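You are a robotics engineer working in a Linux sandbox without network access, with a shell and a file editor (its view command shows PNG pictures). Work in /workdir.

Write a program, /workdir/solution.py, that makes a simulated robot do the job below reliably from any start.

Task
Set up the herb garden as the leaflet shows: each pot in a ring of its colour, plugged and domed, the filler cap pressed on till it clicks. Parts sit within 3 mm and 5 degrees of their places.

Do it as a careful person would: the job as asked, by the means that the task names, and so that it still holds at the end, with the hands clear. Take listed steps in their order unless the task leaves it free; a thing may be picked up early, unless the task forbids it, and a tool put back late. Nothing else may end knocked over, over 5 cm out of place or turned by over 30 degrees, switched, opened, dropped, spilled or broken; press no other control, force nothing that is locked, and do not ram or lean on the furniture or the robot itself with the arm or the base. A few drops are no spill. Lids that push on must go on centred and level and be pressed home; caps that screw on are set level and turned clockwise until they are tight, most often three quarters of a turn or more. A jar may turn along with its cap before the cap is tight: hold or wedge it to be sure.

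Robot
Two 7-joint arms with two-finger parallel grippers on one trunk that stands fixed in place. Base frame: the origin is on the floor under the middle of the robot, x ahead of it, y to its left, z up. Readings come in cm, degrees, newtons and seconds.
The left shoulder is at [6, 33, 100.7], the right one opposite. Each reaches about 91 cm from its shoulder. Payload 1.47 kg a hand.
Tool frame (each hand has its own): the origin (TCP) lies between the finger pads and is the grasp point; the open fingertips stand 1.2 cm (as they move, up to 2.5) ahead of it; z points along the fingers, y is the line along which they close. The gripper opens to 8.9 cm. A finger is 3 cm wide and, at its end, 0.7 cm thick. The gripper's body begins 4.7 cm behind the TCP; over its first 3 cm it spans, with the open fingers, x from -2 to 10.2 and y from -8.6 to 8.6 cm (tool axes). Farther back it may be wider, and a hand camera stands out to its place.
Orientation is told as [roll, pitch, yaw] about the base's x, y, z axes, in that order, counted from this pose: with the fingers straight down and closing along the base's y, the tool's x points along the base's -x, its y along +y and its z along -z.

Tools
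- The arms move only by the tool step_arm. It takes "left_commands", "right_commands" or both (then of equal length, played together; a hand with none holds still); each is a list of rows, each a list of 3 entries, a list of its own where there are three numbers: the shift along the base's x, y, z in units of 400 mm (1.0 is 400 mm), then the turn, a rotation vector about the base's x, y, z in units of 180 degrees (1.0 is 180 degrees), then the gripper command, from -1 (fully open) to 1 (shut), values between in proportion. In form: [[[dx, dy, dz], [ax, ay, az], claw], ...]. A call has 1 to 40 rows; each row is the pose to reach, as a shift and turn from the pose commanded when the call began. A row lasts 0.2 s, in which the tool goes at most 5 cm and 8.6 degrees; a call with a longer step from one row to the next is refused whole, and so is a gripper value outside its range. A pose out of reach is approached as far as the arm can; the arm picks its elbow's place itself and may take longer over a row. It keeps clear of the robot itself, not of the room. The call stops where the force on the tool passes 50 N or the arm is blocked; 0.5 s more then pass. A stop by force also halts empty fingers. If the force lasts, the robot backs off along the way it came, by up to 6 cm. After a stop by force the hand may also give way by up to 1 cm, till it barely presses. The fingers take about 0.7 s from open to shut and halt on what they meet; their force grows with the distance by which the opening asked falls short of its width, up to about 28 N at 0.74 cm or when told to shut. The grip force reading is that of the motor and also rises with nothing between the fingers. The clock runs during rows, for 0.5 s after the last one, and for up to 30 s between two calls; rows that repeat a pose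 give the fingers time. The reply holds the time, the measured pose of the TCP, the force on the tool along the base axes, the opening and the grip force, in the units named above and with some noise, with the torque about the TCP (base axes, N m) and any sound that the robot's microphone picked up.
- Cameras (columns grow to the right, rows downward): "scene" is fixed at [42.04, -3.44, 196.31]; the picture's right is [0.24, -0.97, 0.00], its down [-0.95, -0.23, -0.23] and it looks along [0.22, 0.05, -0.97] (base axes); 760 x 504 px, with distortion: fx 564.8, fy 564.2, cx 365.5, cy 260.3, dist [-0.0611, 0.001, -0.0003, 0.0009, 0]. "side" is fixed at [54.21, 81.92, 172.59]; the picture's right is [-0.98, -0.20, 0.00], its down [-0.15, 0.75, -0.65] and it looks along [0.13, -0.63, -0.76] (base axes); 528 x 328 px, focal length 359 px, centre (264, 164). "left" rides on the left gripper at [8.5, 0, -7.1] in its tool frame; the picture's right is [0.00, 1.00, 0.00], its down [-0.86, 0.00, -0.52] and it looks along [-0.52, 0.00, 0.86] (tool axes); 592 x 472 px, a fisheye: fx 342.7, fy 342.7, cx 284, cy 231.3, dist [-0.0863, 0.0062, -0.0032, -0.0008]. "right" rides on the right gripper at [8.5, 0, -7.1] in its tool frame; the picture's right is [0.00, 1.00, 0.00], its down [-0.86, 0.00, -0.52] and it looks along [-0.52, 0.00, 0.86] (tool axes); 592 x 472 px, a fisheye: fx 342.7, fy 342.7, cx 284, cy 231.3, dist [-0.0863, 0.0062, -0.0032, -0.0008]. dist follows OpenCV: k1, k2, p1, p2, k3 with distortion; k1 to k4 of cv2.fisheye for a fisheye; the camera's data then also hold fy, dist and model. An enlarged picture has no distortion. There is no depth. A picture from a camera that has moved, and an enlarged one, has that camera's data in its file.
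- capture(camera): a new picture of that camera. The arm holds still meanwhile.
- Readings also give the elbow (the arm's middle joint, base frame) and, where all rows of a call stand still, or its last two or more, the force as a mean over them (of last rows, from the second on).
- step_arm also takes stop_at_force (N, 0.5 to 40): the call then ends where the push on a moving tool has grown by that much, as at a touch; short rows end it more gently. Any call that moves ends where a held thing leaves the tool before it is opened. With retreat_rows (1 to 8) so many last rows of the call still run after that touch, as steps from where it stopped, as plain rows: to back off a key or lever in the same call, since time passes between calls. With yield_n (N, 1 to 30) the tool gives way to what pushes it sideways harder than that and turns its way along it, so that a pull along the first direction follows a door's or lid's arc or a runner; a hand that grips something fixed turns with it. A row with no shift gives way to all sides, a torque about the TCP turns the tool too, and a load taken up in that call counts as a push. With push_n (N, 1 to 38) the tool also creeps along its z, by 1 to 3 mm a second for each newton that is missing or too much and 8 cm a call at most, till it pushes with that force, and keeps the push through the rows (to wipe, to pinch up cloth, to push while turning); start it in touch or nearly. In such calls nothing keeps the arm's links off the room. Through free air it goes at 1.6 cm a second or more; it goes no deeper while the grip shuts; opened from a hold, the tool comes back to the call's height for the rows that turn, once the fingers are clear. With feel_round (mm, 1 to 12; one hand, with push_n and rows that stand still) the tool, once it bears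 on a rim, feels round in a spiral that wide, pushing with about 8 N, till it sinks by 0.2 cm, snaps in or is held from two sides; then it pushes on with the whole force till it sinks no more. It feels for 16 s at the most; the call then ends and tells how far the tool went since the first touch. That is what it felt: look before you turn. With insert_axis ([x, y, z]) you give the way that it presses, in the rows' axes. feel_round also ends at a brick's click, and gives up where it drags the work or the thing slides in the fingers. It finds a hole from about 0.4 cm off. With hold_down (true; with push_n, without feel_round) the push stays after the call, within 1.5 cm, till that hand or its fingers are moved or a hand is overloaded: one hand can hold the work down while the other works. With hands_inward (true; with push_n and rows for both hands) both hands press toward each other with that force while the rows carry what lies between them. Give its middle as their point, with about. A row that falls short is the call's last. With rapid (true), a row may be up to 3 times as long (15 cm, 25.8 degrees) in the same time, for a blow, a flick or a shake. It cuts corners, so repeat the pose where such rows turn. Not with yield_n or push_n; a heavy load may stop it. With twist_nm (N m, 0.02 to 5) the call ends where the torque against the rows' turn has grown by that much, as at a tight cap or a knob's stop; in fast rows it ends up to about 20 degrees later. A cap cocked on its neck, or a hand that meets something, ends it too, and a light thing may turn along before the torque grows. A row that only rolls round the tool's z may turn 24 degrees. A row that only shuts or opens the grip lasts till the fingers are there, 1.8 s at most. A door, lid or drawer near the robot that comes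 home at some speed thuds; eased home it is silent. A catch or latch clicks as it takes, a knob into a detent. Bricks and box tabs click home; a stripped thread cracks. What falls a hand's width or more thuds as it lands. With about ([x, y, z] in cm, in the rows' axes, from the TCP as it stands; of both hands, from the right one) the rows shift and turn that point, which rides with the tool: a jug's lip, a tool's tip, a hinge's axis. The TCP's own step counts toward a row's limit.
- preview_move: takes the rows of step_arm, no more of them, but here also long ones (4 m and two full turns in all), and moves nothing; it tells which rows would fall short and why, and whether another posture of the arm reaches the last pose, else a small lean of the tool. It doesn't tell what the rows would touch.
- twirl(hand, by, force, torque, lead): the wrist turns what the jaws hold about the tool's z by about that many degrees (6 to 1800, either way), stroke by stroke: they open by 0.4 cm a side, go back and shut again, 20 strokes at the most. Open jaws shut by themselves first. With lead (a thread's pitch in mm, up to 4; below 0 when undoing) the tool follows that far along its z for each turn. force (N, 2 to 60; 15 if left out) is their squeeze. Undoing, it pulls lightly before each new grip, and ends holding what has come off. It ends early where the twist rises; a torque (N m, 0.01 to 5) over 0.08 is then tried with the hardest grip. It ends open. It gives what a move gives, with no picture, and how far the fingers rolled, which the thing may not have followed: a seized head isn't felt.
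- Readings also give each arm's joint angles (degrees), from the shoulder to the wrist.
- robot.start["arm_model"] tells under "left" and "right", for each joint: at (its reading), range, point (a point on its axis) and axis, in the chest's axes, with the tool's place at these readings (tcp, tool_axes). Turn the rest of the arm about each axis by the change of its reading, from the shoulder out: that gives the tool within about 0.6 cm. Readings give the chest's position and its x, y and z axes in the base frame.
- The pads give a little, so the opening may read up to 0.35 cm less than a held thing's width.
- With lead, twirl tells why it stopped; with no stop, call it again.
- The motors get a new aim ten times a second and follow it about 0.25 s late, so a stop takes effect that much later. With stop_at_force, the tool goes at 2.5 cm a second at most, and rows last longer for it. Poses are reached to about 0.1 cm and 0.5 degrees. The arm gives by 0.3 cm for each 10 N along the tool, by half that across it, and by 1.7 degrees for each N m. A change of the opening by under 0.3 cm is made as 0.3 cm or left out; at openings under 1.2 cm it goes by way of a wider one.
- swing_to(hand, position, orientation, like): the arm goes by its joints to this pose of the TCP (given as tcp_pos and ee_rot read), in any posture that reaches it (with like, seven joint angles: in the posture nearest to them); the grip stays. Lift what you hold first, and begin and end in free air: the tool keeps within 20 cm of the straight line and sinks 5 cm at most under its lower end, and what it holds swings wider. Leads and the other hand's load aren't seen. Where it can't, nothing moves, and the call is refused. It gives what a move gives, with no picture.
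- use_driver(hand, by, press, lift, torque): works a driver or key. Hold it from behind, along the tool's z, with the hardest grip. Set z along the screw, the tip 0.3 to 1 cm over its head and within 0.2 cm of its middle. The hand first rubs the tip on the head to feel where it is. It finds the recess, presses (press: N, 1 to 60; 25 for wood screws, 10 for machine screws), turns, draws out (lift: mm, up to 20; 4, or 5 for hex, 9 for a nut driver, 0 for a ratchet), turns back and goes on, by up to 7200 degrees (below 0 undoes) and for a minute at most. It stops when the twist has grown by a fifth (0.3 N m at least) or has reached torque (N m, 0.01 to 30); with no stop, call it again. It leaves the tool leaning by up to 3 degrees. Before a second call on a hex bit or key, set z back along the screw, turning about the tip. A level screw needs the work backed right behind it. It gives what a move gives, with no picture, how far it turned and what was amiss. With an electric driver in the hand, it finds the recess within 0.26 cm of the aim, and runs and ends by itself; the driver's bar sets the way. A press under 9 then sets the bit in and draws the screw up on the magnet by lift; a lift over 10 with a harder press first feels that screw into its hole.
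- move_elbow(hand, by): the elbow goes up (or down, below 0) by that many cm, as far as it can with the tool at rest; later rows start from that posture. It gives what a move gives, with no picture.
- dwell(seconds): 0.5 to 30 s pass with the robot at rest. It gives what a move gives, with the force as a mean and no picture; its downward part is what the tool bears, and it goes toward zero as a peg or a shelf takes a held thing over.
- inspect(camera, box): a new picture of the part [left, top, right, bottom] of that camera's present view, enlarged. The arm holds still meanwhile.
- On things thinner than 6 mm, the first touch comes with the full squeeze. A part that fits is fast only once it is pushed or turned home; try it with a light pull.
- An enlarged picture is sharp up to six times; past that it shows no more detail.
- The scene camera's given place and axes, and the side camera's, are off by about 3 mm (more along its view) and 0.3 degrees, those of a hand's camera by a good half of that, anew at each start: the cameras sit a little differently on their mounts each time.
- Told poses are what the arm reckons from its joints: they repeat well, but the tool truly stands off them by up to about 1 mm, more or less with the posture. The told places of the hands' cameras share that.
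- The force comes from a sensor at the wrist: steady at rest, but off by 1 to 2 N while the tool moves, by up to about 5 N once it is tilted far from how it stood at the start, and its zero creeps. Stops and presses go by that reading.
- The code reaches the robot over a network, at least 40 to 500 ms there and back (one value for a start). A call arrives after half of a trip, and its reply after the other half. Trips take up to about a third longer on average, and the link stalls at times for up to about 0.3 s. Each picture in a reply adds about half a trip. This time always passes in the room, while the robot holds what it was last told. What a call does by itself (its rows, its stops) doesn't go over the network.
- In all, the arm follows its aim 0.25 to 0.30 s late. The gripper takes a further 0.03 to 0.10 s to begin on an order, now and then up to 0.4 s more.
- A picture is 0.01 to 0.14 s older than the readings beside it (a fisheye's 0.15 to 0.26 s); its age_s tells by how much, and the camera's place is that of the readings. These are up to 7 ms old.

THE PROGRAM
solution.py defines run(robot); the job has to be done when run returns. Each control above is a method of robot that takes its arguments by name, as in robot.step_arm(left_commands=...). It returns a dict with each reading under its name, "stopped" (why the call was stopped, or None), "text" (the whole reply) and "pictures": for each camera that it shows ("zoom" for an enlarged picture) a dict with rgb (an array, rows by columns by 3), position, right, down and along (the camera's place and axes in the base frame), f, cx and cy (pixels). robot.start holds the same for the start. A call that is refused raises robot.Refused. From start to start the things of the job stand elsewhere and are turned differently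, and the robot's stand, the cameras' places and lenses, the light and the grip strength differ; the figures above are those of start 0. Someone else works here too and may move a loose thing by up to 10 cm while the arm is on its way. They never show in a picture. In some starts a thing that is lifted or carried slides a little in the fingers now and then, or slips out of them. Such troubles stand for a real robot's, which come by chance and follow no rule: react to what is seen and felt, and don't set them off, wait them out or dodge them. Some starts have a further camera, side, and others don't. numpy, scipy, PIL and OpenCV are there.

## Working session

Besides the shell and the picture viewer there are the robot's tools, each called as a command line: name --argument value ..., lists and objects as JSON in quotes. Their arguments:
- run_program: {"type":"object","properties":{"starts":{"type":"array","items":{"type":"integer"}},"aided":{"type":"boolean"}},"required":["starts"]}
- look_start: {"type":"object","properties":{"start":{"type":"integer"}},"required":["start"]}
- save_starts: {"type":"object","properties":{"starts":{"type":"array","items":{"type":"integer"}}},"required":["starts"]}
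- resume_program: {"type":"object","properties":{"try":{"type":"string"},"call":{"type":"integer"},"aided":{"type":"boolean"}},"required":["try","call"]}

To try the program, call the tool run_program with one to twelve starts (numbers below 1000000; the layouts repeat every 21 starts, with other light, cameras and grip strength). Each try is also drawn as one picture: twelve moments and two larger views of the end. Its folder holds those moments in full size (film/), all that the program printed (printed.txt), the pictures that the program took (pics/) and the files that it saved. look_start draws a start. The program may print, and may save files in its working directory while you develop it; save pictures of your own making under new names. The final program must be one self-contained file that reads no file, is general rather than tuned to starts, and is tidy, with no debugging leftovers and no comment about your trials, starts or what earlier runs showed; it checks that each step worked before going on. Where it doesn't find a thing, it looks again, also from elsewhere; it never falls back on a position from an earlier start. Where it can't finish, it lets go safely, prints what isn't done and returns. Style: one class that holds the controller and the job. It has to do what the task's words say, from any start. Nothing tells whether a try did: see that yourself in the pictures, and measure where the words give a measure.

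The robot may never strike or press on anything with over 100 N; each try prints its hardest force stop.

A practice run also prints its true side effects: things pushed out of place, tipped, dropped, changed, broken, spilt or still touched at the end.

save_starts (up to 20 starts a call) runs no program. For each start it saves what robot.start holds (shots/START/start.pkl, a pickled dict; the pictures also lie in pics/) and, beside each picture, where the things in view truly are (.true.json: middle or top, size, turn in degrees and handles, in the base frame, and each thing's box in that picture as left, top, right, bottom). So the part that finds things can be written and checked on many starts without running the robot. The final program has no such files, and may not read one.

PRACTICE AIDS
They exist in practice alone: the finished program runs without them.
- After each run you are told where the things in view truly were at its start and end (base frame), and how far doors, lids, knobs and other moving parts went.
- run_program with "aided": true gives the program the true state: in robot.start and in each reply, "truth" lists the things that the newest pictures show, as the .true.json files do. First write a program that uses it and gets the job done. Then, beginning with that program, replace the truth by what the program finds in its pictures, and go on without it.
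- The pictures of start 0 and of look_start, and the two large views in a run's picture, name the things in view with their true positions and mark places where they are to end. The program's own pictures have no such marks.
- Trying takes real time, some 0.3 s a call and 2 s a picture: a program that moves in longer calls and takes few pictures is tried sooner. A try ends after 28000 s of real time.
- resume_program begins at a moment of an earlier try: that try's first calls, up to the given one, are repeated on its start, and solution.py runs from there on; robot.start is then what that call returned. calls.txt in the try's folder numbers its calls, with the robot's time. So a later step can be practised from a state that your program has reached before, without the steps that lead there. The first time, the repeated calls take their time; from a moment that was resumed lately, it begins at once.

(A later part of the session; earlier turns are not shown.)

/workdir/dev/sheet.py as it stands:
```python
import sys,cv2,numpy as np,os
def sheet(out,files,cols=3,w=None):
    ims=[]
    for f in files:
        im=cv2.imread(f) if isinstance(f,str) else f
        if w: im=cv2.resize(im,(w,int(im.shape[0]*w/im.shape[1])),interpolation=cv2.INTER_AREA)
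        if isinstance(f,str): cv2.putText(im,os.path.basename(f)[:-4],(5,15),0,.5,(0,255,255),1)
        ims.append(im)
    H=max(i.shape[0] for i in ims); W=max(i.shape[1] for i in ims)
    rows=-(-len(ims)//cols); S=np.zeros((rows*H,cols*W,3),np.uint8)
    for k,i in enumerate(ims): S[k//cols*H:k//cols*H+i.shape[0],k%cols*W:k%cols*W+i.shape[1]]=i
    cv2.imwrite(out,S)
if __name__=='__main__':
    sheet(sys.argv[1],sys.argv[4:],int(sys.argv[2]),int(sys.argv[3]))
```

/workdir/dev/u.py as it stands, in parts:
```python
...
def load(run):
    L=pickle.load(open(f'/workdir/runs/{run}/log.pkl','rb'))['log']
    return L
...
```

```bash
cd /workdir && sed -n 800,1160p dev/sol.py
```

```text
            upset = self.identify(pics, part, [resting(part.kind, z, axes) for z in floors for axes in [LEVEL] + upset_axes()],
                                  leeway(0.5, 1.0, 12, 12))
            seen = upset if upset.match > 1.1 * seen.match else seen
        if seen.match < 0.45 or any(apart(placed(seen, shape.middle), middle_of(thing)) < 1.5
                                    for thing in self.seated() if thing.kind == part.kind):
            self.forget(part)
            raise RuntimeError(f"the {part.kind} isn't where it was seen")
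        if lean_of(seen) < 6:
            seen = fit(pics, shape, pose(placed(seen, shape.middle) - shape.middle), leeway(0.3, 0.4), 0.2)
        part.place, part.axes = seen.place, seen.axes
        error = (middle_of(part) - thought) * [1, 1, 0]
        if np.linalg.norm(error) < 2 and not on_deck:
            for other in self.parts:
                other.place = other.place + error * (other is not part)

    def uncovered(self, pic):
        """The picture with the opaque parts on the deck and in the hand left out."""
        things = self.seated()
        if self.load:
            things.append(Record(kind=self.load.part.kind, **vars(nested(self.tool(), self.load.hold))))
        return masked(pic, [np.maximum(placed(thing, body), [-np.inf, -np.inf, self.garden.place[2]])
                            for thing in things if thing.kind != "dome" for body in SHAPES[thing.kind].bodies])

    def refit_garden(self, pics):
        """Follow the small shifts of the light tank."""
        seen = fit([self.uncovered(pic) for pic in pics], SHAPES["garden"], self.garden, leeway(0.3, 0, 0, 0.4), 0.5)
        if seen.match > 0.45:
            self.garden = pose(seen.place, seen.axes)
        elif 0 < seen.match < 0.3:
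            raise RuntimeError("the garden isn't where it was")

    def sits(self, seat, pics):
        """Whether some pictures show a part in its seat."""
        frame = self.seat_frame(seat)
        seen = fit(pics, TOPS[seat.kind], frame, leeway(0.3, 0.3))
        return seen.match > 0.6 and apart(seen.place, frame.place) < 0.3 and abs(seen.place[2] - frame.place[2]) < 0.5

    def review(self):
        """Measure the garden anew, and open the seats whose uppermost part doesn't look right."""
        self.garden, pics = self.find_large("garden", [DECK_ON_TANK], self.garden)
        for seat in [seat for seat in self.seats if seat.filled and not any(other.filled for other in self.stack(seat, 1))]:
            if not (seat.kind == "cap" and self.clicked or self.sits(seat, pics)):
                self.reopen(seat)

    def reopen(self, seat):
        seat.filled = False
        self.parts.append(Record(kind=seat.kind, colour=seat.colour, doubts=0, **vars(self.seat_frame(seat))))

    # ------------------------------------------------------------ planning

    def seat_frame(self, seat):
        return pose(placed(self.garden, seat.at))

    def seated(self):
        return [Record(kind=seat.kind, **vars(self.seat_frame(seat))) for seat in self.seats if seat.filled]

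    def stack(self, seat, way):
        """The seats right above (1) or below (-1) a seat."""
        return [other for other in self.seats if apart(other.at, seat.at) < 1 and way * (other.at[2] - seat.at[2]) > 0]

    def seat_under(self, part):
        """The open seat that a loose part has been left at, if any."""
        return next((seat for seat in self.seats if sort_of(seat) == sort_of(part) and not seat.filled
                     and apart(part.place, self.seat_frame(seat).place) < 1.5), None)

    def posts(self, without=None):
        """All that is known to stand on the table, and the table itself, as upright posts."""
        posts = [[70, 0, 500, self.table + TRAY_FLOOR, 0]] + [post_of(thing) for thing in self.parts + self.seated() if thing is not without]
        if self.garden:
            deck = self.garden.place[2]
            posts += [[*at[:2], 3.4, deck, 0] for at in placed(self.garden, lattice([-5.2, 0, 5.2], np.linspace(-8.7, 12.2, 5), [0]))]
            posts += [[*self.garden.place[:2], 1.05, deck + 2.8, 0]] * bool(self.seats)
        return np.array(posts)

    def spin_costs(self, hand, frame, grip, width, without):
        """What it costs to have the tool in a grip on a part in a frame, for each spin round the part's axis."""
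        posts = self.posts(without)
        gap = np.linalg.norm(posts[:, :2] - frame.place[:2], axis=1)
        posts = posts[(gap - posts[:, 2] < 14) & ((gap > 0.9) | (posts[:, 2] > 3))]
        points, costs = hand_points(width), []
        for spin in SPINS:
            tool = nested(nested(frame, spin), grip)
            cost = strain(hand, tool)
            if cost < np.inf:
                room = clearance(placed(tool, points), posts)
                cost += 4 * max(0, 0.7 - room) + 15 * max(0, -room) if room > -0.4 else np.inf
                cost += 3 * sum(apart(miss.place, tool.place) < 2.5 and abs(miss.axes[:, 1] @ tool.axes[:, 1]) > 0.8
                                for miss in self.misses)
            costs.append(cost)
        return np.array(costs)

    def plans(self, part, goals):
        """Ways to bring a part into one of some frames (each with its cost), the best first."""
        plans = []
        for hand, (base, width, grip) in product(SHOULDERS, grips_for(part)):
            taking = self.spin_costs(hand, part, grip, width + GRIPS[part.kind].room, part)
            for cost, goal in goals if taking.min() < np.inf else []:
                leaving = self.spin_costs(hand, goal, grip, width + 0.7, part)
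                i, j = [np.argmin(taking + leaving)] * 2 if part.kind == "deck" else (taking.argmin(), leaving.argmin())
                cost += base + taking[i] + leaving[j] + 0.4 * (hand != self.hand)
                if cost < np.inf:
                    plans.append(Record(cost=cost, hand=hand, width=width, grip=nested(SPINS[i], grip),
                                        end=nested(goal, SPINS[j - i])))
        return sorted(plans, key=lambda plan: plan.cost)

    def stopovers(self, part, seat):
        """Frames in which a part may be left for a better grip: places that parts have been taken from."""
        posts, target, goals = self.posts(part)[1:], self.seat_frame(seat).place, []
        hand = min(SHOULDERS, key=lambda hand: apart(target, SHOULDERS[hand]))
        free = [spot for spot in self.spots if (np.linalg.norm(posts[:, :2] - spot.place[:2], axis=1) - posts[:, 2]).min() > 3.5]

        def cost_of(spot):
            return 0.03 * apart(spot.place, part.place) + 0.3 * max(0, apart(spot.place, SHOULDERS[hand]) - 75) + 2 * (spot.kind != part.kind)

        for spot in sorted(free, key=cost_of)[:3]:
            goals.append((10 + cost_of(spot), pose(spot.place)))
            for side in (-100, 100) if lean_of(part) > 40 else ():
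                height, axes = resting(part.kind, spot.place[2], leaning(bearing(hand, spot.place) + side, 90))
                goals.append((20 + cost_of(spot), pose([*(spot.place - axes @ SHAPES[part.kind].middle)[:2], height], axes)))
        return goals

    def choose(self, part, goals):
        """The best plan that the arm can follow all the way."""
        for plan in self.plans(part, goals)[:12]:
            self.use(plan.hand, part.place)
            taking, leaving = nested(part, plan.grip), nested(plan.end, plan.grip)
            load = Record(part=part, hold=inverse(plan.grip), width=plan.width)
            stops = [self.aim] + self.route(self.aim, taking) + self.route(taking, leaving, load)
            rows = [row(self.aim, pose(a.place + share * (b.place - a.place), turn(share * turn_between(a.axes, b.axes)) @ a.axes),
                        1, self.width) for a, b in zip(stops, stops[1:]) for share in (1 / 3, 2 / 3, 1)]
            if "every row is in reach" in self.robot.preview_move(**{self.hand + "_commands": rows})["text"]:
                return plan
        raise RuntimeError(f"there is no way to take the {part.kind} as it lies")

    # ------------------------------------------------------------ handling

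    def take(self, part, plan):
        data, tool = GRIPS[part.kind], nested(part, plan.grip)
        self.travel(raised(tool, 3 if lean_of(part) < 6 else 5), plan.width + data.room)
        if self.move(tool, step=0.5, guard=4):
            if self.tool().place[2] > tool.place[2] + data.slack:
                self.misses.append(tool)
                raise RuntimeError(f"the fingers met something on their way to the {part.kind}")
            self.move(raised(self.aim, 0.1))
        self.move(width=plan.width - (0.9 if part.kind == "deck" else 0.45))
        if not -0.35 < self.opening() - plan.width < (0.2 if lean_of(part) < 6 else 0.5):
            self.misses.append(tool)
            self.move(width=plan.width + data.room)
            raise RuntimeError(f"the fingers missed the {part.kind}")
        hold = nested(inverse(self.tool()), part)
        hold.place[1] = 0
        self.clicked &= part.kind != "cap"
        self.load = Record(part=part, hold=hold, width=self.opening(), origin=pose(part.place, part.axes))
        if lean_of(part) < 6 and part.place[2] < self.table + 1 and all(apart(part.place, spot.place) > 2 for spot in self.spots):
            self.spots.append(Record(kind=part.kind, place=part.place))

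    def tool_for(self, frame):
        """The tool pose that brings the held part into a frame."""
        return nested(frame, inverse(self.load.hold))

    def refit_hold(self, pic, freedom, reach):
        """Find out whether the held part has slid in the fingers."""
        tool = self.tool()
        seen = fit([pic], SHAPES[self.load.part.kind], nested(tool, self.load.hold), freedom, reach)
        if seen.match > 0.5:
            self.load.hold = nested(inverse(tool), seen)
        return seen.match > 0.5

    def lower(self, frame):
        """Lower the held part till it bears on something. Gives how far over the frame that was."""
        tool = self.tool_for(frame)
        self.move(raised(tool, -0.8), step=0.4, guard=3.5)
        return self.tool().place[2] - tool.place[2]

    def release(self):
        part, frame, width = self.load.part, nested(self.tool(), self.load.hold), self.load.width
        part.place, part.axes, self.load = frame.place, frame.axes, None
        self.move(width=width + 0.85)
        self.move(raised(self.aim, 6), step=2)

    def set_down(self, frame):
        self.travel(self.tool_for(raised(frame, 2)))
        self.lower(frame)
        self.release()

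    def let_go(self):
        """After a mishap: put back what is still held, or failing that set it down on what lies below."""
        if self.load:
            try:
                self.set_down(self.load.origin)
            except (RuntimeError, self.robot.Refused):
                if self.load:
                    self.move(raised(self.aim, self.table - self.aim.place[2]), step=1, guard=4)
                    self.release()

    def attempt(self, count, step, *arguments):
        """Repeat a step till it tells that it is done, at most count times."""
        for _ in range(count):
            try:
                if self.unsure and self.seats:
                    self.review()
                    self.survey()
                self.unsure = False
                if step(*arguments):
                    return True
            except (RuntimeError, self.robot.Refused) as trouble:
                print(f"Looking again: {trouble}.")
                self.unsure = True
                self.let_go()
        return False

    # ------------------------------------------------------------ the job

    def seat_deck(self):
        """Put the deck on the tank, low corner first, since it fits closely. Tells whether it sits there."""
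        if self.rails:
            deck, _ = self.find_large("deck", [DECK_ON_RAILS, DECK_ON_TANK])
            if apart(deck.place, self.garden.place) < 24:
                self.take(deck, self.choose(deck, [(0, self.rails)]))
                self.set_down(self.rails)
        self.garden, _ = self.find_large("tank", [DECK_ON_TANK], self.garden)
        self.table = self.garden.place[2] - DECK_ON_TANK
        deck, _ = self.find_large("deck", [DECK_ON_RAILS])
        self.rails = self.rails or pose(deck.place, deck.axes)
        self.take(deck, self.choose(deck, [(0, self.garden)]))

        def deck_at(inward, height, slant):
            axes = turn(slant * np.array([2.0, -3.2, 0.0]))
            return nested(self.garden, pose(DECK_CORNER + [inward, inward, height] - axes @ DECK_CORNER, axes))

        self.travel(self.tool_for(deck_at(0.35, 2.2, 1)))
        if not self.refit_hold(self.look(self.garden.place, 16), leeway(0.5, 0.3, 3, 5), 1.2):
            raise RuntimeError("the deck has turned too far in the fingers")
        self.move(self.tool_for(deck_at(0.35, 1.7, 1)), step=1)
        if self.move(self.tool_for(deck_at(0.35, 0.55, 1)), step=0.4, guard=5):
            raise RuntimeError("the deck met the tank's rim")
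        self.move(self.tool_for(deck_at(-0.1, 0.55, 1)), step=0.15)
        self.move(self.tool_for(deck_at(-0.1, 0.55, 0)), step=0.2)
        if self.lower(self.garden) > 0.45:
            raise RuntimeError("the deck didn't sink into the tank")
        self.release()
        deck, pics = self.find_large("deck", [DECK_ON_TANK], deck)
        if placed(deck, surface_of("deck"))[:, 2].max() > self.garden.place[2] + 0.65 or apart(deck.place, self.garden.place) > 1:
            raise RuntimeError("the deck doesn't sit in the tank")
        self.garden = pose(deck.place, turn(turn_between(LEVEL, deck.axes) * UP))
        rings = [max(POT_COLOURS, key=lambda colour: colour_share(pics, placed(deck, circle(2.6, 0, at)), colour)) for at in RINGS]
        self.seats = [Record(kind=kind, colour=colour if kind == "pot" else SHAPES[kind].colours[0],
                             at=at + SEATS[kind].foot * UP, filled=False)
                      for kind in SEATS for at, colour in ([(NECK, None)] if kind == "cap" else zip(RINGS, rings))]
        return True

    def part_for(self, seat):
        """The part to try next: one that has been left at the seat, else the leftmost of the surest."""
        for by_hand in (None, False, True):
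            if by_hand is not None:
                self.survey(by_hand)
            parts = [part for part in self.parts if sort_of(part) == sort_of(seat) and (self.seat_under(part) or seat) is seat]
            if parts and (by_hand or min(part.doubts for part in parts) < 3):
                part = min(parts, key=lambda part: (self.seat_under(part) is None, part.doubts, lean_of(part) > 6, -part.place[1]))
                self.doubts.append((part.kind, middle_of(part)))
                return part
        raise RuntimeError(f"no {seat.kind} can be found")

    def fill(self, seat):
        """Bring a part to a seat, or at least to where it can be taken better. Tells whether it sits there."""
        def goals():
            return [(0, self.seat_frame(seat))] * bool(lean_of(part) < 6) + self.stopovers(part, seat)

        part = self.part_for(seat)
        rough = self.plans(part, goals()[:2]) if lean_of(part) < 6 else []
        self.use(rough[0].hand if rough else self.nearest_hand(part.place), part.place)
        pics = self.look_twice(part)
        if self.seat_under(part):
            self.refit_garden(pics)
            seat.filled = self.sits(seat, pics)
        if not seat.filled:
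            self.measure(part, pics)
            plan = self.choose(part, goals())
            self.take(part, plan)
            if apart(plan.end.place, self.seat_frame(seat).place) > 0.1:
                self.set_down(plan.end)
                return False
            self.insert(seat, plan.end.axes)
            seat.filled = self.sits(seat, [self.look(middle_of(part), 6)])
        if seat.filled:
            self.forget(part)
        return seat.filled

    def insert(self, seat, axes):
        """Lower the held part into its seat, feeling for it where the fit is close, and let go."""
        def frame(height, aside=0):
            return pose(self.seat_frame(seat).place + aside + height * UP, axes)

        data = SEATS[seat.kind]
        self.travel(self.tool_for(frame(data.rim + 1.3)))
        for again in range(1 if seat.kind == "cap" else 3):
            pic = self.look(frame(data.rim + 1.3).place, 10)
            self.refit_garden([pic])
            self.refit_hold(pic, leeway((0.25, 0.03), 0.25, (1, 4), 1, self.tool().axes), 0.4 + 0.3 * again)
            for aside in data.play * PATTERN[:data.touches]:
                self.move(self.tool_for(frame(data.rim + 0.6, aside)), step=1)
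                height = self.lower(frame(0, aside))
                if -0.7 < height < min(0.55 * data.rim, 0.8):
                    return self.release()
                self.move(self.tool_for(frame(data.rim + (0.6 if data.touches > 1 else 1.3), aside)), step=1)
        raise RuntimeError(f"the {seat.kind} doesn't go in")

    def press_cap(self):
        """Press the cap home with the shut fingers, harder and harder. Tells whether it has clicked."""
        seat, options = self.seats[-1], []
        if self.clicked or not seat.filled:
            return self.clicked
        frame = self.seat_frame(seat)
        for hand in SHOULDERS:
            for tilt in range(20, 61, 5):
                grip = corner_grip(0, 1.9, tilt, 0)
                costs = self.spin_costs(hand, frame, grip, 0, None)
                options.append((costs.min() + 0.03 * tilt + 0.5 * (hand != self.hand), hand, nested(nested(frame, SPINS[costs.argmin()]), grip)))
        _, hand, tool = min(options, key=lambda option: option[0])
        self.use(hand, frame.place)
        self.travel(raised(tool, 2), 0)
        if not self.move(raised(tool, -0.7), step=0.25, guard=3) or self.tool().place[2] > tool.place[2] + 0.45:
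            self.reopen(seat)
            raise RuntimeError("the cap isn't on its neck")
        for force in (12, 20, 27, 33, 38):
            self.send([row(tool, tool, 0, 0)] * 8, push_n=force, insert_axis=[0, 0, -1], yield_n=10)
            if self.clicked or self.readings["stopped"]:
                break
        self.send([row(tool, raised(tool, 8), min(i / 8, 1), 0) for i in range(1, 11)])
        self.aim = self.tool()
        return self.clicked

    def fill_seats(self, kinds):
        """Fill the open seats of some kinds of part in their order. Tells whether a review then finds them filled."""
        seats = [seat for seat in self.seats if seat.kind in kinds]
        for seat in seats:
            if not seat.filled and all(other.filled for other in self.stack(seat, -1)):
                self.attempt(5, self.fill, seat)
        if "cap" in kinds:
            self.attempt(2, self.press_cap)
        self.review()
        return all(seat.filled for seat in seats)

    def run(self):
        for self.hand in SHOULDERS:
            self.aim = self.tool()
            self.park()
        self.first_sight = self.whole_scene()
        if self.attempt(5, self.seat_deck):
            for stage in range(len(SEATS)):
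                self.attempt(3, self.fill_seats, list(SEATS)[:stage + 1])
        self.park()
        undone = [f"a {seat.kind} isn't in its seat" for seat in self.seats if not seat.filled]
        undone += ["the deck isn't on the tank"] * (not self.seats) + ["the cap hasn't clicked"] * (not self.clicked)
        print("Not done: " + "; ".join(undone) + "." if undone else "The herb garden is set up.")


def run(robot):
    Gardener(robot).run()
```

```bash
cd /workdir && cat dev/harness.py dev/build.py dev/r.sh dev/u.py dev/a7.py dev/x_cap.py; ls runs; ls dev
```

```text
# ================================================================ harness (development only)
import sys, pickle, time, builtins, traceback
LOGF = open('log.txt', 'w'); LOG = []; TRUTH = [None]; JOB = [None]
def say(*a): builtins.print(*a, file=LOGF, flush=True)
def print(*a): say('>>>', *a); builtins.print(*a)
def r2(v, n=2): return np.round(np.asarray(v, float), n).tolist()
def caller(skip=()):
    f = sys._getframe(2); names = []
    while f and len(names) < 3:
        n = f.f_code.co_name
        if not n.startswith(('<', 'w_')) and n not in skip: names.append(n)
        f = f.f_back
    return '<'.join(names)
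LIMIT = [900]; COUNT = [0]
class Enough(BaseException): pass
NAMES = dict(garden='deck', tank='tank', deck='deck', pot='net pot', plug='plug', dome='dome', cap='filler cap')
def true_near(kind, frame, truth):
    T = [t for t in truth or [] if NAMES[kind] in t['name']]
    if not T: return ''
    m = placed(frame, SHAPES[kind].middle)
    t = min(T, key=lambda t: apart(t['centre'], m))
    if apart(t['centre'], m) > 4: return 'true: none near'
    z = frame.place[2] - t['foot_top_z'][0] - {'tank': 5, 'deck': .6, 'garden': .6}.get(kind, 0)
    s = f"err {r2(m[:2] - t['centre'][:2])} dz {z:.2f} truetilt {t.get('tilt')}"
    if kind in ('tank', 'deck', 'garden'): s += f" dyaw {np.degrees(np.arctan2(frame.axes[1, 0], frame.axes[0, 0])) - t['yaw'] - 90:.1f}"
    return s
HOOK = [lambda robot, name, k: getattr(robot, name)(**k)]
class Proxy:
    def __init__(s, robot): s.r = robot; s.start = robot.start; s.Refused = robot.Refused; TRUTH[0] = robot.start.get('truth')
    def __getattr__(s, name):
        def w_call(**k):
            COUNT[0] += 1
            if COUNT[0] > LIMIT[0]: raise Enough()
            try: r = HOOK[0](s.r, name, k)
            except s.Refused as e: say('REFUSED', name, e); raise
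            if r.get('truth'): TRUTH[0] = r['truth']
            j = JOB[0]
            if name in ('step_arm', 'swing_to'):
                h = j.hand; t = tool_of(r, h)
                say(f"  {caller(('move', 'send'))} {h[0]} {r2(t.place)} w {r[h + '_width']} {r[h + '_grip_force']} F {r[h + '_wrist_force']} q {np.round(r[h + '_joint angles']).astype(int).tolist()} t {r['clock']}",
                    ('STOP ' + r['stopped'][:75]) if r['stopped'] else '', ('HEARD ' + r['heard']) if r.get('heard') else '', ('TEXT ' + ' '.join(l for l in r['text'].split('\n') if not l.startswith(('left', 'right', 'chest', 'clock')))) if 'feel_round' in k else '')
                if j.load and r.get('truth'): say('        held', true_near(j.load.part.kind, nested(t, j.load.hold), r['truth']))
            elif name == 'preview_move':
                if 'every row is in reach' not in r['text']: say('  PREVIEW', r['text'][:400])
            elif name in ('inspect', 'capture'):
                pic = list(r['pictures'].values())[0]; pic['index'] = len(LOG)
                LOG.append(dict(tag=caller(('enlarge', 'look', 'look_from', 'look_twice')), cam=k['camera'], pic=dict(pic), truth=r.get('truth'), hand=j.hand,
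                                state={k: v for k, v in j.readings.items() if k not in ('pictures', 'arm_model', 'truth')}, errors=dict(j.camera_errors), fits=[],
                                garden=j.garden and pose(j.garden.place, j.garden.axes), seats=[dict(vars(x)) for x in j.seats],
                                load=j.load and dict(kind=j.load.part.kind, hold=j.load.hold)))
                say('  PIC', len(LOG) - 1, LOG[-1]['tag'], k['camera'])
            return r
        return w_call
_fit = fit
def w_fit(pics, shape, start, freedom, *a, **k):
    r = _fit(pics, shape, start, freedom, *a, **k)
    kind = next((n for n, s in list(SHAPES.items()) + list(TOPS.items()) if s is shape), None); who = caller()
    LOG[pics[-1]['index']]['fits'].append(dict(kind=kind, top=any(s is shape for s in TOPS.values()), who=who, start=pose(start.place, start.axes), out=r, pics=[p['index'] for p in pics]))
    if not who.startswith(('spot_parts', 'identify')):
        say(f"    fit {who} {kind} m {r.match:.2f} n {r.support:.0f} moved {r2(r.place - start.place)} {r2(turn_between(start.axes, r.axes), 1)}", true_near(kind, r, TRUTH[0]) if kind else '')
    return r
fit = w_fit
def wrap(name, show):
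    f = getattr(Gardener, name)
    def w_method(self, *a, **k):
        t = time.process_time(); r = f(self, *a, **k); say(f"== {name} [{time.process_time() - t:.1f}s]", show(self, r, *a)); return r
    setattr(Gardener, name, w_method)
def tilt_az(plan, part):
    o = []
    for f in (part, plan.end):
        t = nested(f, plan.grip); o.append((round(float(np.degrees(np.arctan2(t.axes[0, 1], -t.axes[1, 1])))), round(float(np.degrees(np.arctan2(t.axes[2, 0], -t.axes[2, 2]))))))
    return o
wrap('identify', lambda s, r, pics, thing, st, fr: f"{thing.kind} m {r.match:.2f} n {r.support:.0f} " + (f"{r2(r.place)} lean {lean_of(r):.1f} " + true_near(thing.kind, r, TRUTH[0]) if r.match else ''))
wrap('survey', lambda s, r, *a: ' '.join(f"\n      {p.colour} {p.kind} {r2(middle_of(p), 1)} lean {lean_of(p):.0f} q {p.quality:.2f}" for p in s.parts))
wrap('choose', lambda s, r, part, goals: f"{part.kind} {r.hand} cost {r.cost:.2f} az/tilt {tilt_az(r, part)} to {r2(r.end.place, 1)} lean {lean_of(r.end):.0f}")
wrap('lower', lambda s, r, *a: f"dz {r:.2f}")
wrap('sits', lambda s, r, seat, *a: f"{seat.kind} {r}")
wrap('fill', lambda s, r, seat: f"{seat.colour} {seat.kind} {r}\n")
#EXTRA
def run(robot):
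    JOB[0] = Gardener(Proxy(robot))
    try: JOB[0].run()
    except Enough: print('CALL LIMIT')
    except BaseException: say(traceback.format_exc()); raise
    finally:
        for e in LOG: e['pic']['rgb'] = cv2.imencode('.png', e['pic']['rgb'])[1]
        pickle.dump(dict(log=LOG), open('log.pkl', 'wb'))
import sys
s=open('/workdir/dev/sol.py').read()
if len(sys.argv)>1:
    h=open('/workdir/dev/harness.py').read()
    for e in sys.argv[2:]: h=h.replace('#EXTRA',open('/workdir/dev/'+e).read()+'\n#EXTRA')
    s+=h
compile(s,'solution.py','exec'); open('/workdir/solution.py','w').write(s)
#!/bin/bash
# summary of runs: r.sh 015
for d in /workdir/runs/$1_start*; do echo "--- $(basename $d) calls $(wc -l < $d/calls.txt)"; f=$d/log.txt
grep -n -E '^>>>|Traceback|Error|HEARD|REFUSED|sits.*False' $f | sed -E 's/ q \[[^]]*\]//; s/ +/ /g' | cut -c1-170
echo "lower: $(grep 'lower \[' $f | awk '{printf "%s ", $5}')"
done
import sys,pickle,glob,json,time; sys.path.insert(0,'/workdir/dev')
from sol import *
from sheet import sheet
def load(run):
    L=pickle.load(open(f'/workdir/runs/{run}/log.pkl','rb'))['log']
    return L
def pic_of(e):
    """the picture as Gardener.look gives it"""
    p=dict(e['pic']); 
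    if p['rgb'].ndim<3: p['rgb']=cv2.imdecode(p['rgb'],1)
    p=prepared(p)
    if e['cam']=='scene': return p
    g=Gardener.__new__(Gardener); g.hand=e['cam']; g.readings=e['state']; g.camera_errors=e['errors']; g.enlarge=lambda *a:p; g.robot=Record(dwell=lambda **k:e['state'])
    return g.look(None,None)
def draw(pic,shape=None,frame=None,im=None,k=1,col=(0,0,255),gain=1.4):
    if im is None:
        im=np.clip(pic['rgb'][...,::-1]*gain,0,255).astype(np.uint8); im[pic['clear']<.5]=im[pic['clear']<.5]//2+np.uint8([60,0,0])
        im=cv2.resize(im,None,fx=k,fy=k,interpolation=cv2.INTER_CUBIC)
    if shape is not None:
        own,n,_=contour(pic,shape,frame)
        for u,v in (project(pic,placed(frame,own))+.5)*k-.5: cv2.circle(im,(int(u*8),int(v*8)),8,col,-1,cv2.LINE_AA,3)
    return im
def foot(t): return np.array([*t['centre'][:2],t['foot_top_z'][0]])
def view(L,i,k=1,gain=1.4):
    e=L[i]; pic=pic_of(e); im=draw(pic,k=k,gain=gain)
    F=[f for x in L[i:i+2] for f in x['fits'] if i in f['pics'] and f['kind']]
    I=[f for f in F if f['who'].startswith('identify')]; F=[f for f in F if not f['who'].startswith(('identify','spot'))]
    if I: F.append(max(I,key=lambda f:f['out'].match*f['out'].support))
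    for f in F: draw(pic,(TOPS if f.get('top') else SHAPES)[f['kind']],f['out'],im,k)
    cv2.putText(im,f"{i} {e['tag'].split('<')[0]} "+' '.join(f"{f['out'].match:.2f}" for f in F),(5,22),0,.7,(0,255,255),2); return im
if __name__=='__main__':
    L=load(sys.argv[1]); sheet('/workdir/v/a.png',[view(L,int(i)) for i in sys.argv[4:]],int(sys.argv[2]),int(sys.argv[3]))
from a3 import *
WH=lattice([-6.3,0,6.3],[7.5,0,-8],[0]); WH=WH[np.abs(WH[:,:2]).sum(1)>1]
def white(p,T):
    px=project(p,placed(T,WH)); ok=sample(p['clear'],px[None])[0]>.99
    if ok.sum()<3: return None
    c=sample(p['soft'],px[None])[0][ok]; c=c[c.max(1)<250]
    return np.median(c,0) if len(c)>1 else None
def rg(c): return f"{c[0]/c[1]:.2f},{c[2]/c[1]:.2f}({c[1]:.0f})"
for run in sorted(glob.glob('/workdir/runs/01[45]_start*')):
    run=run.split('/')[-1]; L=load(run); o=run
    for cam in ('left','right'):
        e=[e for e in L if e['cam']==cam][0]; p=pic_of(e); t=tool_of(e['state'],cam)
        pts=placed(t,lattice([2.4],np.linspace(-3,3,9),[-6.2,-6.6])); px=project(p,pts)
        h,w=p['clear'].shape; body=np.median(p['soft'][int(h*.93):h-5,w//4:3*w//4].reshape(-1,3),0)
        W=[]
        for e in L[:140]:
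            if e['cam']==cam and e['truth'] and any('deck' in t['name'] for t in e['truth']):
                c=white(pic_of(e),truth_frame(e,'deck',.6))
                if c is not None: W.append(c/c[1]*100)
                if len(W)>3: break
        o+=f" | {cam} body {rg(body)} deck "+(rg(np.median(W,0)) if W else '-')
    print(o)
for d in sorted(glob.glob('/workdir/shots/*')):
    st=pickle.load(open(d+'/start.pkl','rb')); p=prepared(st['pictures']['scene']); tr=json.load(open(glob.glob(d+'/pics/*scene*.true.json')[0]))
    tr=tr if isinstance(tr,list) else tr.get('things',tr)
    T=truth_frame(dict(truth=tr),'deck',.6); c=white(p,T) if T else None
    s=p['soft'].reshape(-1,3); s=s[s.max(1)<248]; top=s[s[:,2]>np.percentile(s[:,2],98.5)].mean(0)
    print(d.split('/')[-1],rg(c) if c is not None else '-',rg(top),rg(p['soft'].mean((0,1))),end=' || ')
_seat_deck = Gardener.seat_deck
def w_seat_deck(self):
    r = _seat_deck(self); self.seats = self.seats[-1:]; return r
Gardener.seat_deck = w_seat_deck
_fs = Gardener.fill_seats
Gardener.fill_seats = lambda self, kinds: _fs(self, kinds) if 'cap' in kinds else True
_insert = Gardener.insert
def w_insert(self, seat, axes):
    def frame(h, d=(0, 0)): return pose(self.seat_frame(seat).place + [*d, h], axes)
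    self.travel(self.tool_for(frame(2, (-3, -1))))
    self.refit_garden([self.look(frame(2).place, 10)]); self.look(frame(0).place, 3)
    self.move(self.tool_for(frame(2)))
    pic = self.look(frame(2).place, 10); self.refit_garden([pic])
    self.refit_hold(pic, leeway((0.25, 0.03), 0.25, (1, 4), 1, self.tool().axes), 0.4)
    out = []
    for d in [(0, 0)] + [(s * r, 0) for r in (.1, .2) for s in (1, -1)] + [(0, s * r) for r in (.1, .2) for s in (1, -1)]:
        self.move(self.tool_for(frame(1.1, d)), step=1); h = self.lower(frame(0, d)); out.append((d, round(h, 2)))
        self.move(raised(self.aim, 1.2 - h), step=1)
    print(out)
    pic = self.look(frame(2).place, 10); self.refit_garden([pic])
    d = (0.25, 0.15)
    self.move(self.tool_for(frame(1.1, d)), step=1); h = self.lower(frame(0, d))
    self.push(9, feel_round=4); print('felt', round(h, 2), r2(nested(self.tool(), self.load.hold).place - frame(0).place))
    self.ease_off(0.9); print('eased', r2(nested(self.tool(), self.load.hold).place - frame(0).place))
    self.release()
Gardener.insert = w_insert
002_start2
004_start10
005_start2
006_start2
007_start10
007_start14
007_start15
007_start17
007_start18
007_start7
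007_start8
007_start9
008_start10
008_start2
009_start0
009_start1
009_start3
009_start4
009_start5
009_start6
009_start7
009_start8
010_start10
010_start2
011_start2
012_start2
013_start2
014_start10
014_start2
014_start5
014_start8
015_start10
015_start17
015_start5
015_start6
015_start7
015_start9
a1.py
a2.py
a3.py
a4.py
a5.py
a6.py
a7.py
aided.py
aided2.py
base.py
build.py
c.sh
data.py
dbg.py
g1.py
g2.py
harness.py
kin.py
mk_x.py
p1.py
r.sh
s1.py
s2.py
s3.py
sheet.py
show.py
sol.py
sol_v1.py
t1.py
t2.py
t3.py
t4.py
t5.py
t6.py
u.py
vis.py
x_cap.py
x_press.py
```

```bash
cd /workdir/dev && python3 a7.py; echo; cat a3.py; cd ..; bash dev/r.sh 015
```

```text
014_start10 | left body 1.10,0.92(181) deck 1.12,0.85(100) | right body 1.11,0.87(227) deck 1.12,0.85(100)
014_start2 | left body 1.06,0.95(183) deck 1.05,0.90(100) | right body 1.04,0.89(181) deck 1.07,0.89(100)
014_start5 | left body 1.06,0.96(152) deck 1.05,0.90(100) | right body 1.01,0.92(174) deck 1.03,0.90(100)
014_start8 | left body 1.13,0.94(172) deck 1.15,0.86(100) | right body 1.15,0.85(203) deck 1.14,0.84(100)
015_start10 | left body 1.10,0.92(181) deck 1.12,0.85(100) | right body 1.11,0.87(227) deck 1.06,0.89(100)
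015_start17 | left body 1.03,1.01(180) deck 1.04,0.92(100) | right body 1.06,0.87(158) deck 1.08,0.87(100)
015_start5 | left body 1.06,0.96(152) deck 1.06,0.90(100) | right body 1.01,0.92(174) deck 1.03,0.91(100)
015_start6 | left body 1.11,0.89(167) deck 1.11,0.83(100) | right body 1.07,0.85(166) deck 1.09,0.82(100)
015_start7 | left body 1.11,0.95(192) deck 1.11,0.89(100) | right body 1.04,0.90(214) deck 1.07,0.89(100)
015_start9 | left body 1.30,0.86(180) deck 1.31,0.81(100) | right body 1.08,0.90(201) deck 1.08,0.91(100)
0 1.10,0.87(145) 1.16,0.87(151) 1.26,0.72(81) || 1 1.02,0.90(173) 1.03,0.90(182) 1.13,0.77(100) || 10 1.15,0.83(137) 1.21,0.84(149) 1.34,0.68(76) || 1010 1.10,0.89(146) 1.15,0.93(160) 1.24,0.74(79) || 1018 1.07,0.88(162) 1.09,0.89(176) 1.23,0.74(94) || 11 1.08,0.91(141) 1.08,0.91(165) 1.20,0.80(84) || 115 1.10,0.86(148) 1.16,0.87(149) 1.28,0.71(76) || 12 1.09,0.85(137) 1.09,0.88(145) 1.24,0.70(75) || 13 1.11,0.89(151) 1.13,0.89(165) 1.24,0.75(86) || 14 1.09,0.84(133) 1.09,0.86(141) 1.25,0.69(71) || 15 1.09,0.88(170) 1.09,0.89(173) 1.22,0.75(94) || 16 1.11,0.82(130) 1.13,0.83(143) 1.24,0.72(74) || 17 1.05,0.91(161) 1.04,0.95(184) 1.17,0.79(88) || 18 1.08,0.93(153) 1.08,0.93(157) 1.21,0.79(76) || 19 1.15,0.85(141) 1.21,0.86(157) 1.30,0.72(80) || 2 1.04,0.91(187) 1.05,0.95(196) 1.16,0.78(98) || 21 1.10,0.87(139) 1.15,0.87(150) 1.24,0.75(76) || 22 1.08,0.86(183) 1.09,0.88(184) 1.23,0.73(90) || 28 1.12,0.86(155) 1.12,0.86(176) 1.24,0.74(88) || 29 1.05,0.92(214) 1.04,0.95(224) 1.19,0.79(107) || 3 1.08,0.89(173) 1.09,0.89(186) 1.23,0.75(93) || 30 1.13,0.87(176) 1.12,0.89(183) 1.25,0.75(98) || 31 1.11,0.86(154) 1.11,0.87(148) 1.29,0.68(78) || 36 1.11,0.85(175) 1.12,0.85(184) 1.26,0.70(101) || 4 1.06,0.90(145) 1.10,0.91(152) 1.21,0.75(80) || 5 1.03,0.93(142)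 1.08,0.93(148) 1.13,0.79(75) || 50 1.11,0.89(100) 1.11,0.89(102) 1.25,0.75(53) || 52 1.11,0.85(160) 1.13,0.85(163) 1.27,0.70(88) || 6 1.11,0.83(139) 1.10,0.85(145) 1.24,0.71(76) || 7 1.07,0.92(173) 1.11,0.92(182) 1.18,0.78(100) || 71 1.10,0.85(138) 1.10,0.87(145) 1.25,0.73(76) || 73 1.09,0.85(144) 1.13,0.87(150) 1.27,0.69(83) || 8 1.12,0.86(157) 1.12,0.87(176) 1.28,0.72(92) || 9 1.11,0.91(169) 1.18,0.90(190) 1.29,0.75(96) || 92 1.07,0.86(173) 1.13,0.86(184) 1.22,0.72(95) || 94 1.15,0.85(180) 1.20,0.85(193) 1.30,0.71(100) || 
from u import *
import sol
def truth_frame(e,name,z):
    t=[t for t in e['truth'] if name in t['name']]
    if not t: return None
    t=t[0]; ax=turn((t['yaw']+90)*UP); return pose([*(np.array(t['centre'])-ax@[0,1.75,0])[:2],t['foot_top_z'][0]+z],ax)
if __name__=='__main__':
  for run in sys.argv[1:]:
    L=load(run)
    for i,e in enumerate(L[:145]):
        I=[f for f in e['fits'] if f['who'].startswith('identify<examine<find_large')]
        if I:
            f=max(I,key=lambda f:f['out'].match*f['out'].support); pics=[pic_of(L[j]) for j in f['pics']]
            T=truth_frame(e,'tank' if f['kind']=='tank' else 'deck',5 if f['kind']=='tank' else .6)
            for kind in [f['kind']]:
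              o=f"{run} {i} {kind}"
              for sol.BLOOM in (0,0.5):
                th=Record(kind=kind,colour=None,place=T.place+[1,1,0],axes=T.axes)
                r=Gardener.identify(None,pics,th,[(T.place[2],turn(y*UP)) for y in range(-30,31,3)],leeway(1,1,4*(kind=='deck'),3))
                o+=f" | m {r.match:.2f} n {r.support:.0f} err {np.round(r.place-T.place,2)} {np.round(turn_between(T.axes,r.axes),1)}"
              print(o)
--- 015_start10 calls 534
771: press_cap<attempt<fill_seats r [81.75, 2.18, 85.77] w 0.0 22.2 F [-8.6, -4.6, 26.1] t 669.9 HEARD snap 
794:>>> The herb garden is set up.
lower: -0.14 -0.05 -0.04 0.25 -0.09 -0.07 -0.05 0.03 -0.10 -0.01 0.04 0.09 0.00 -0.27 -0.08 -0.09 -0.07 -0.24 0.04 -0.09 
--- 015_start17 calls 547
812: press_cap<attempt<fill_seats r [72.75, 2.48, 85.68] w 0.0 21.7 F [-9.6, -4.0, 19.6] t 791.5 HEARD snap 
835:>>> The herb garden is set up.
lower: -0.19 -0.18 -0.11 -0.09 -0.16 -0.14 -0.06 -0.18 -0.08 -0.10 -0.05 -0.13 -0.07 -0.09 -0.15 -0.08 -0.17 -0.15 0.10 0.60 0.52 0.41 0.58 0.56 0.53 0.47 -0.08 
--- 015_start5 calls 561
440:>>> Looking again: the fingers missed the plug.
822: press_cap<attempt<fill_seats r [72.67, 2.56, 85.68] w 0.0 17.7 F [-7.9, -4.7, 26.1] t 690.5 HEARD snap 
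845:>>> The herb garden is set up.
lower: -0.19 -0.20 -0.17 -0.13 -0.23 -0.18 -0.11 -0.14 -0.12 -0.08 -0.07 -0.11 -0.07 -0.06 -0.10 -0.10 -0.17 -0.11 -0.03 -0.17 
--- 015_start6 calls 527
769: press_cap<attempt<fill_seats r [77.62, -2.71, 85.69] w 0.0 22.1 F [-8.6, -4.1, 20.3] t 765.2 HEARD snap 
792:>>> The herb garden is set up.
lower: -0.16 -0.17 -0.21 -0.09 -0.17 -0.19 -0.17 -0.18 -0.12 -0.17 -0.18 -0.17 -0.12 -0.10 0.13 -0.04 0.09 0.09 0.04 0.41 -0.10 
--- 015_start7 calls 533
771: press_cap<attempt<fill_seats r [72.8, -2.64, 85.65] w 0.0 22.4 F [-9.3, -4.1, 19.7] t 860.4 HEARD snap 
794:>>> The herb garden is set up.
lower: -0.21 -0.17 -0.15 -0.10 -0.18 -0.15 -0.14 -0.17 -0.03 -0.06 -0.14 -0.09 -0.12 -0.03 -0.08 -0.08 -0.10 -0.04 -0.05 -0.22 
--- 015_start9 calls 284
50:>>> Looking again: the tank can't be found.
92:>>> Looking again: the tank can't be found.
134:>>> Looking again: the tank can't be found.
176:>>> Looking again: the tank can't be found.
218:>>> Looking again: the tank can't be found.
220:>>> Not done: the deck isn't on the tank; the cap hasn't clicked.
lower: 
```

```bash
cd /workdir/dev && cat > a8.py <<'E'
from u import *
ims=[]
for run in ('015_start9','015_start10','015_start17','015_start6'):
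    L=load(run)
    for cam in ('left','right'):
        e=[e for e in L if e['cam']==cam][0]; ims.append(cv2.imdecode(e['pic']['rgb'],1)[...,::-1].copy())
sheet('/workdir/v/a.png',ims,4,400)
E
python3 a8.py
```

```text
(no output)
```

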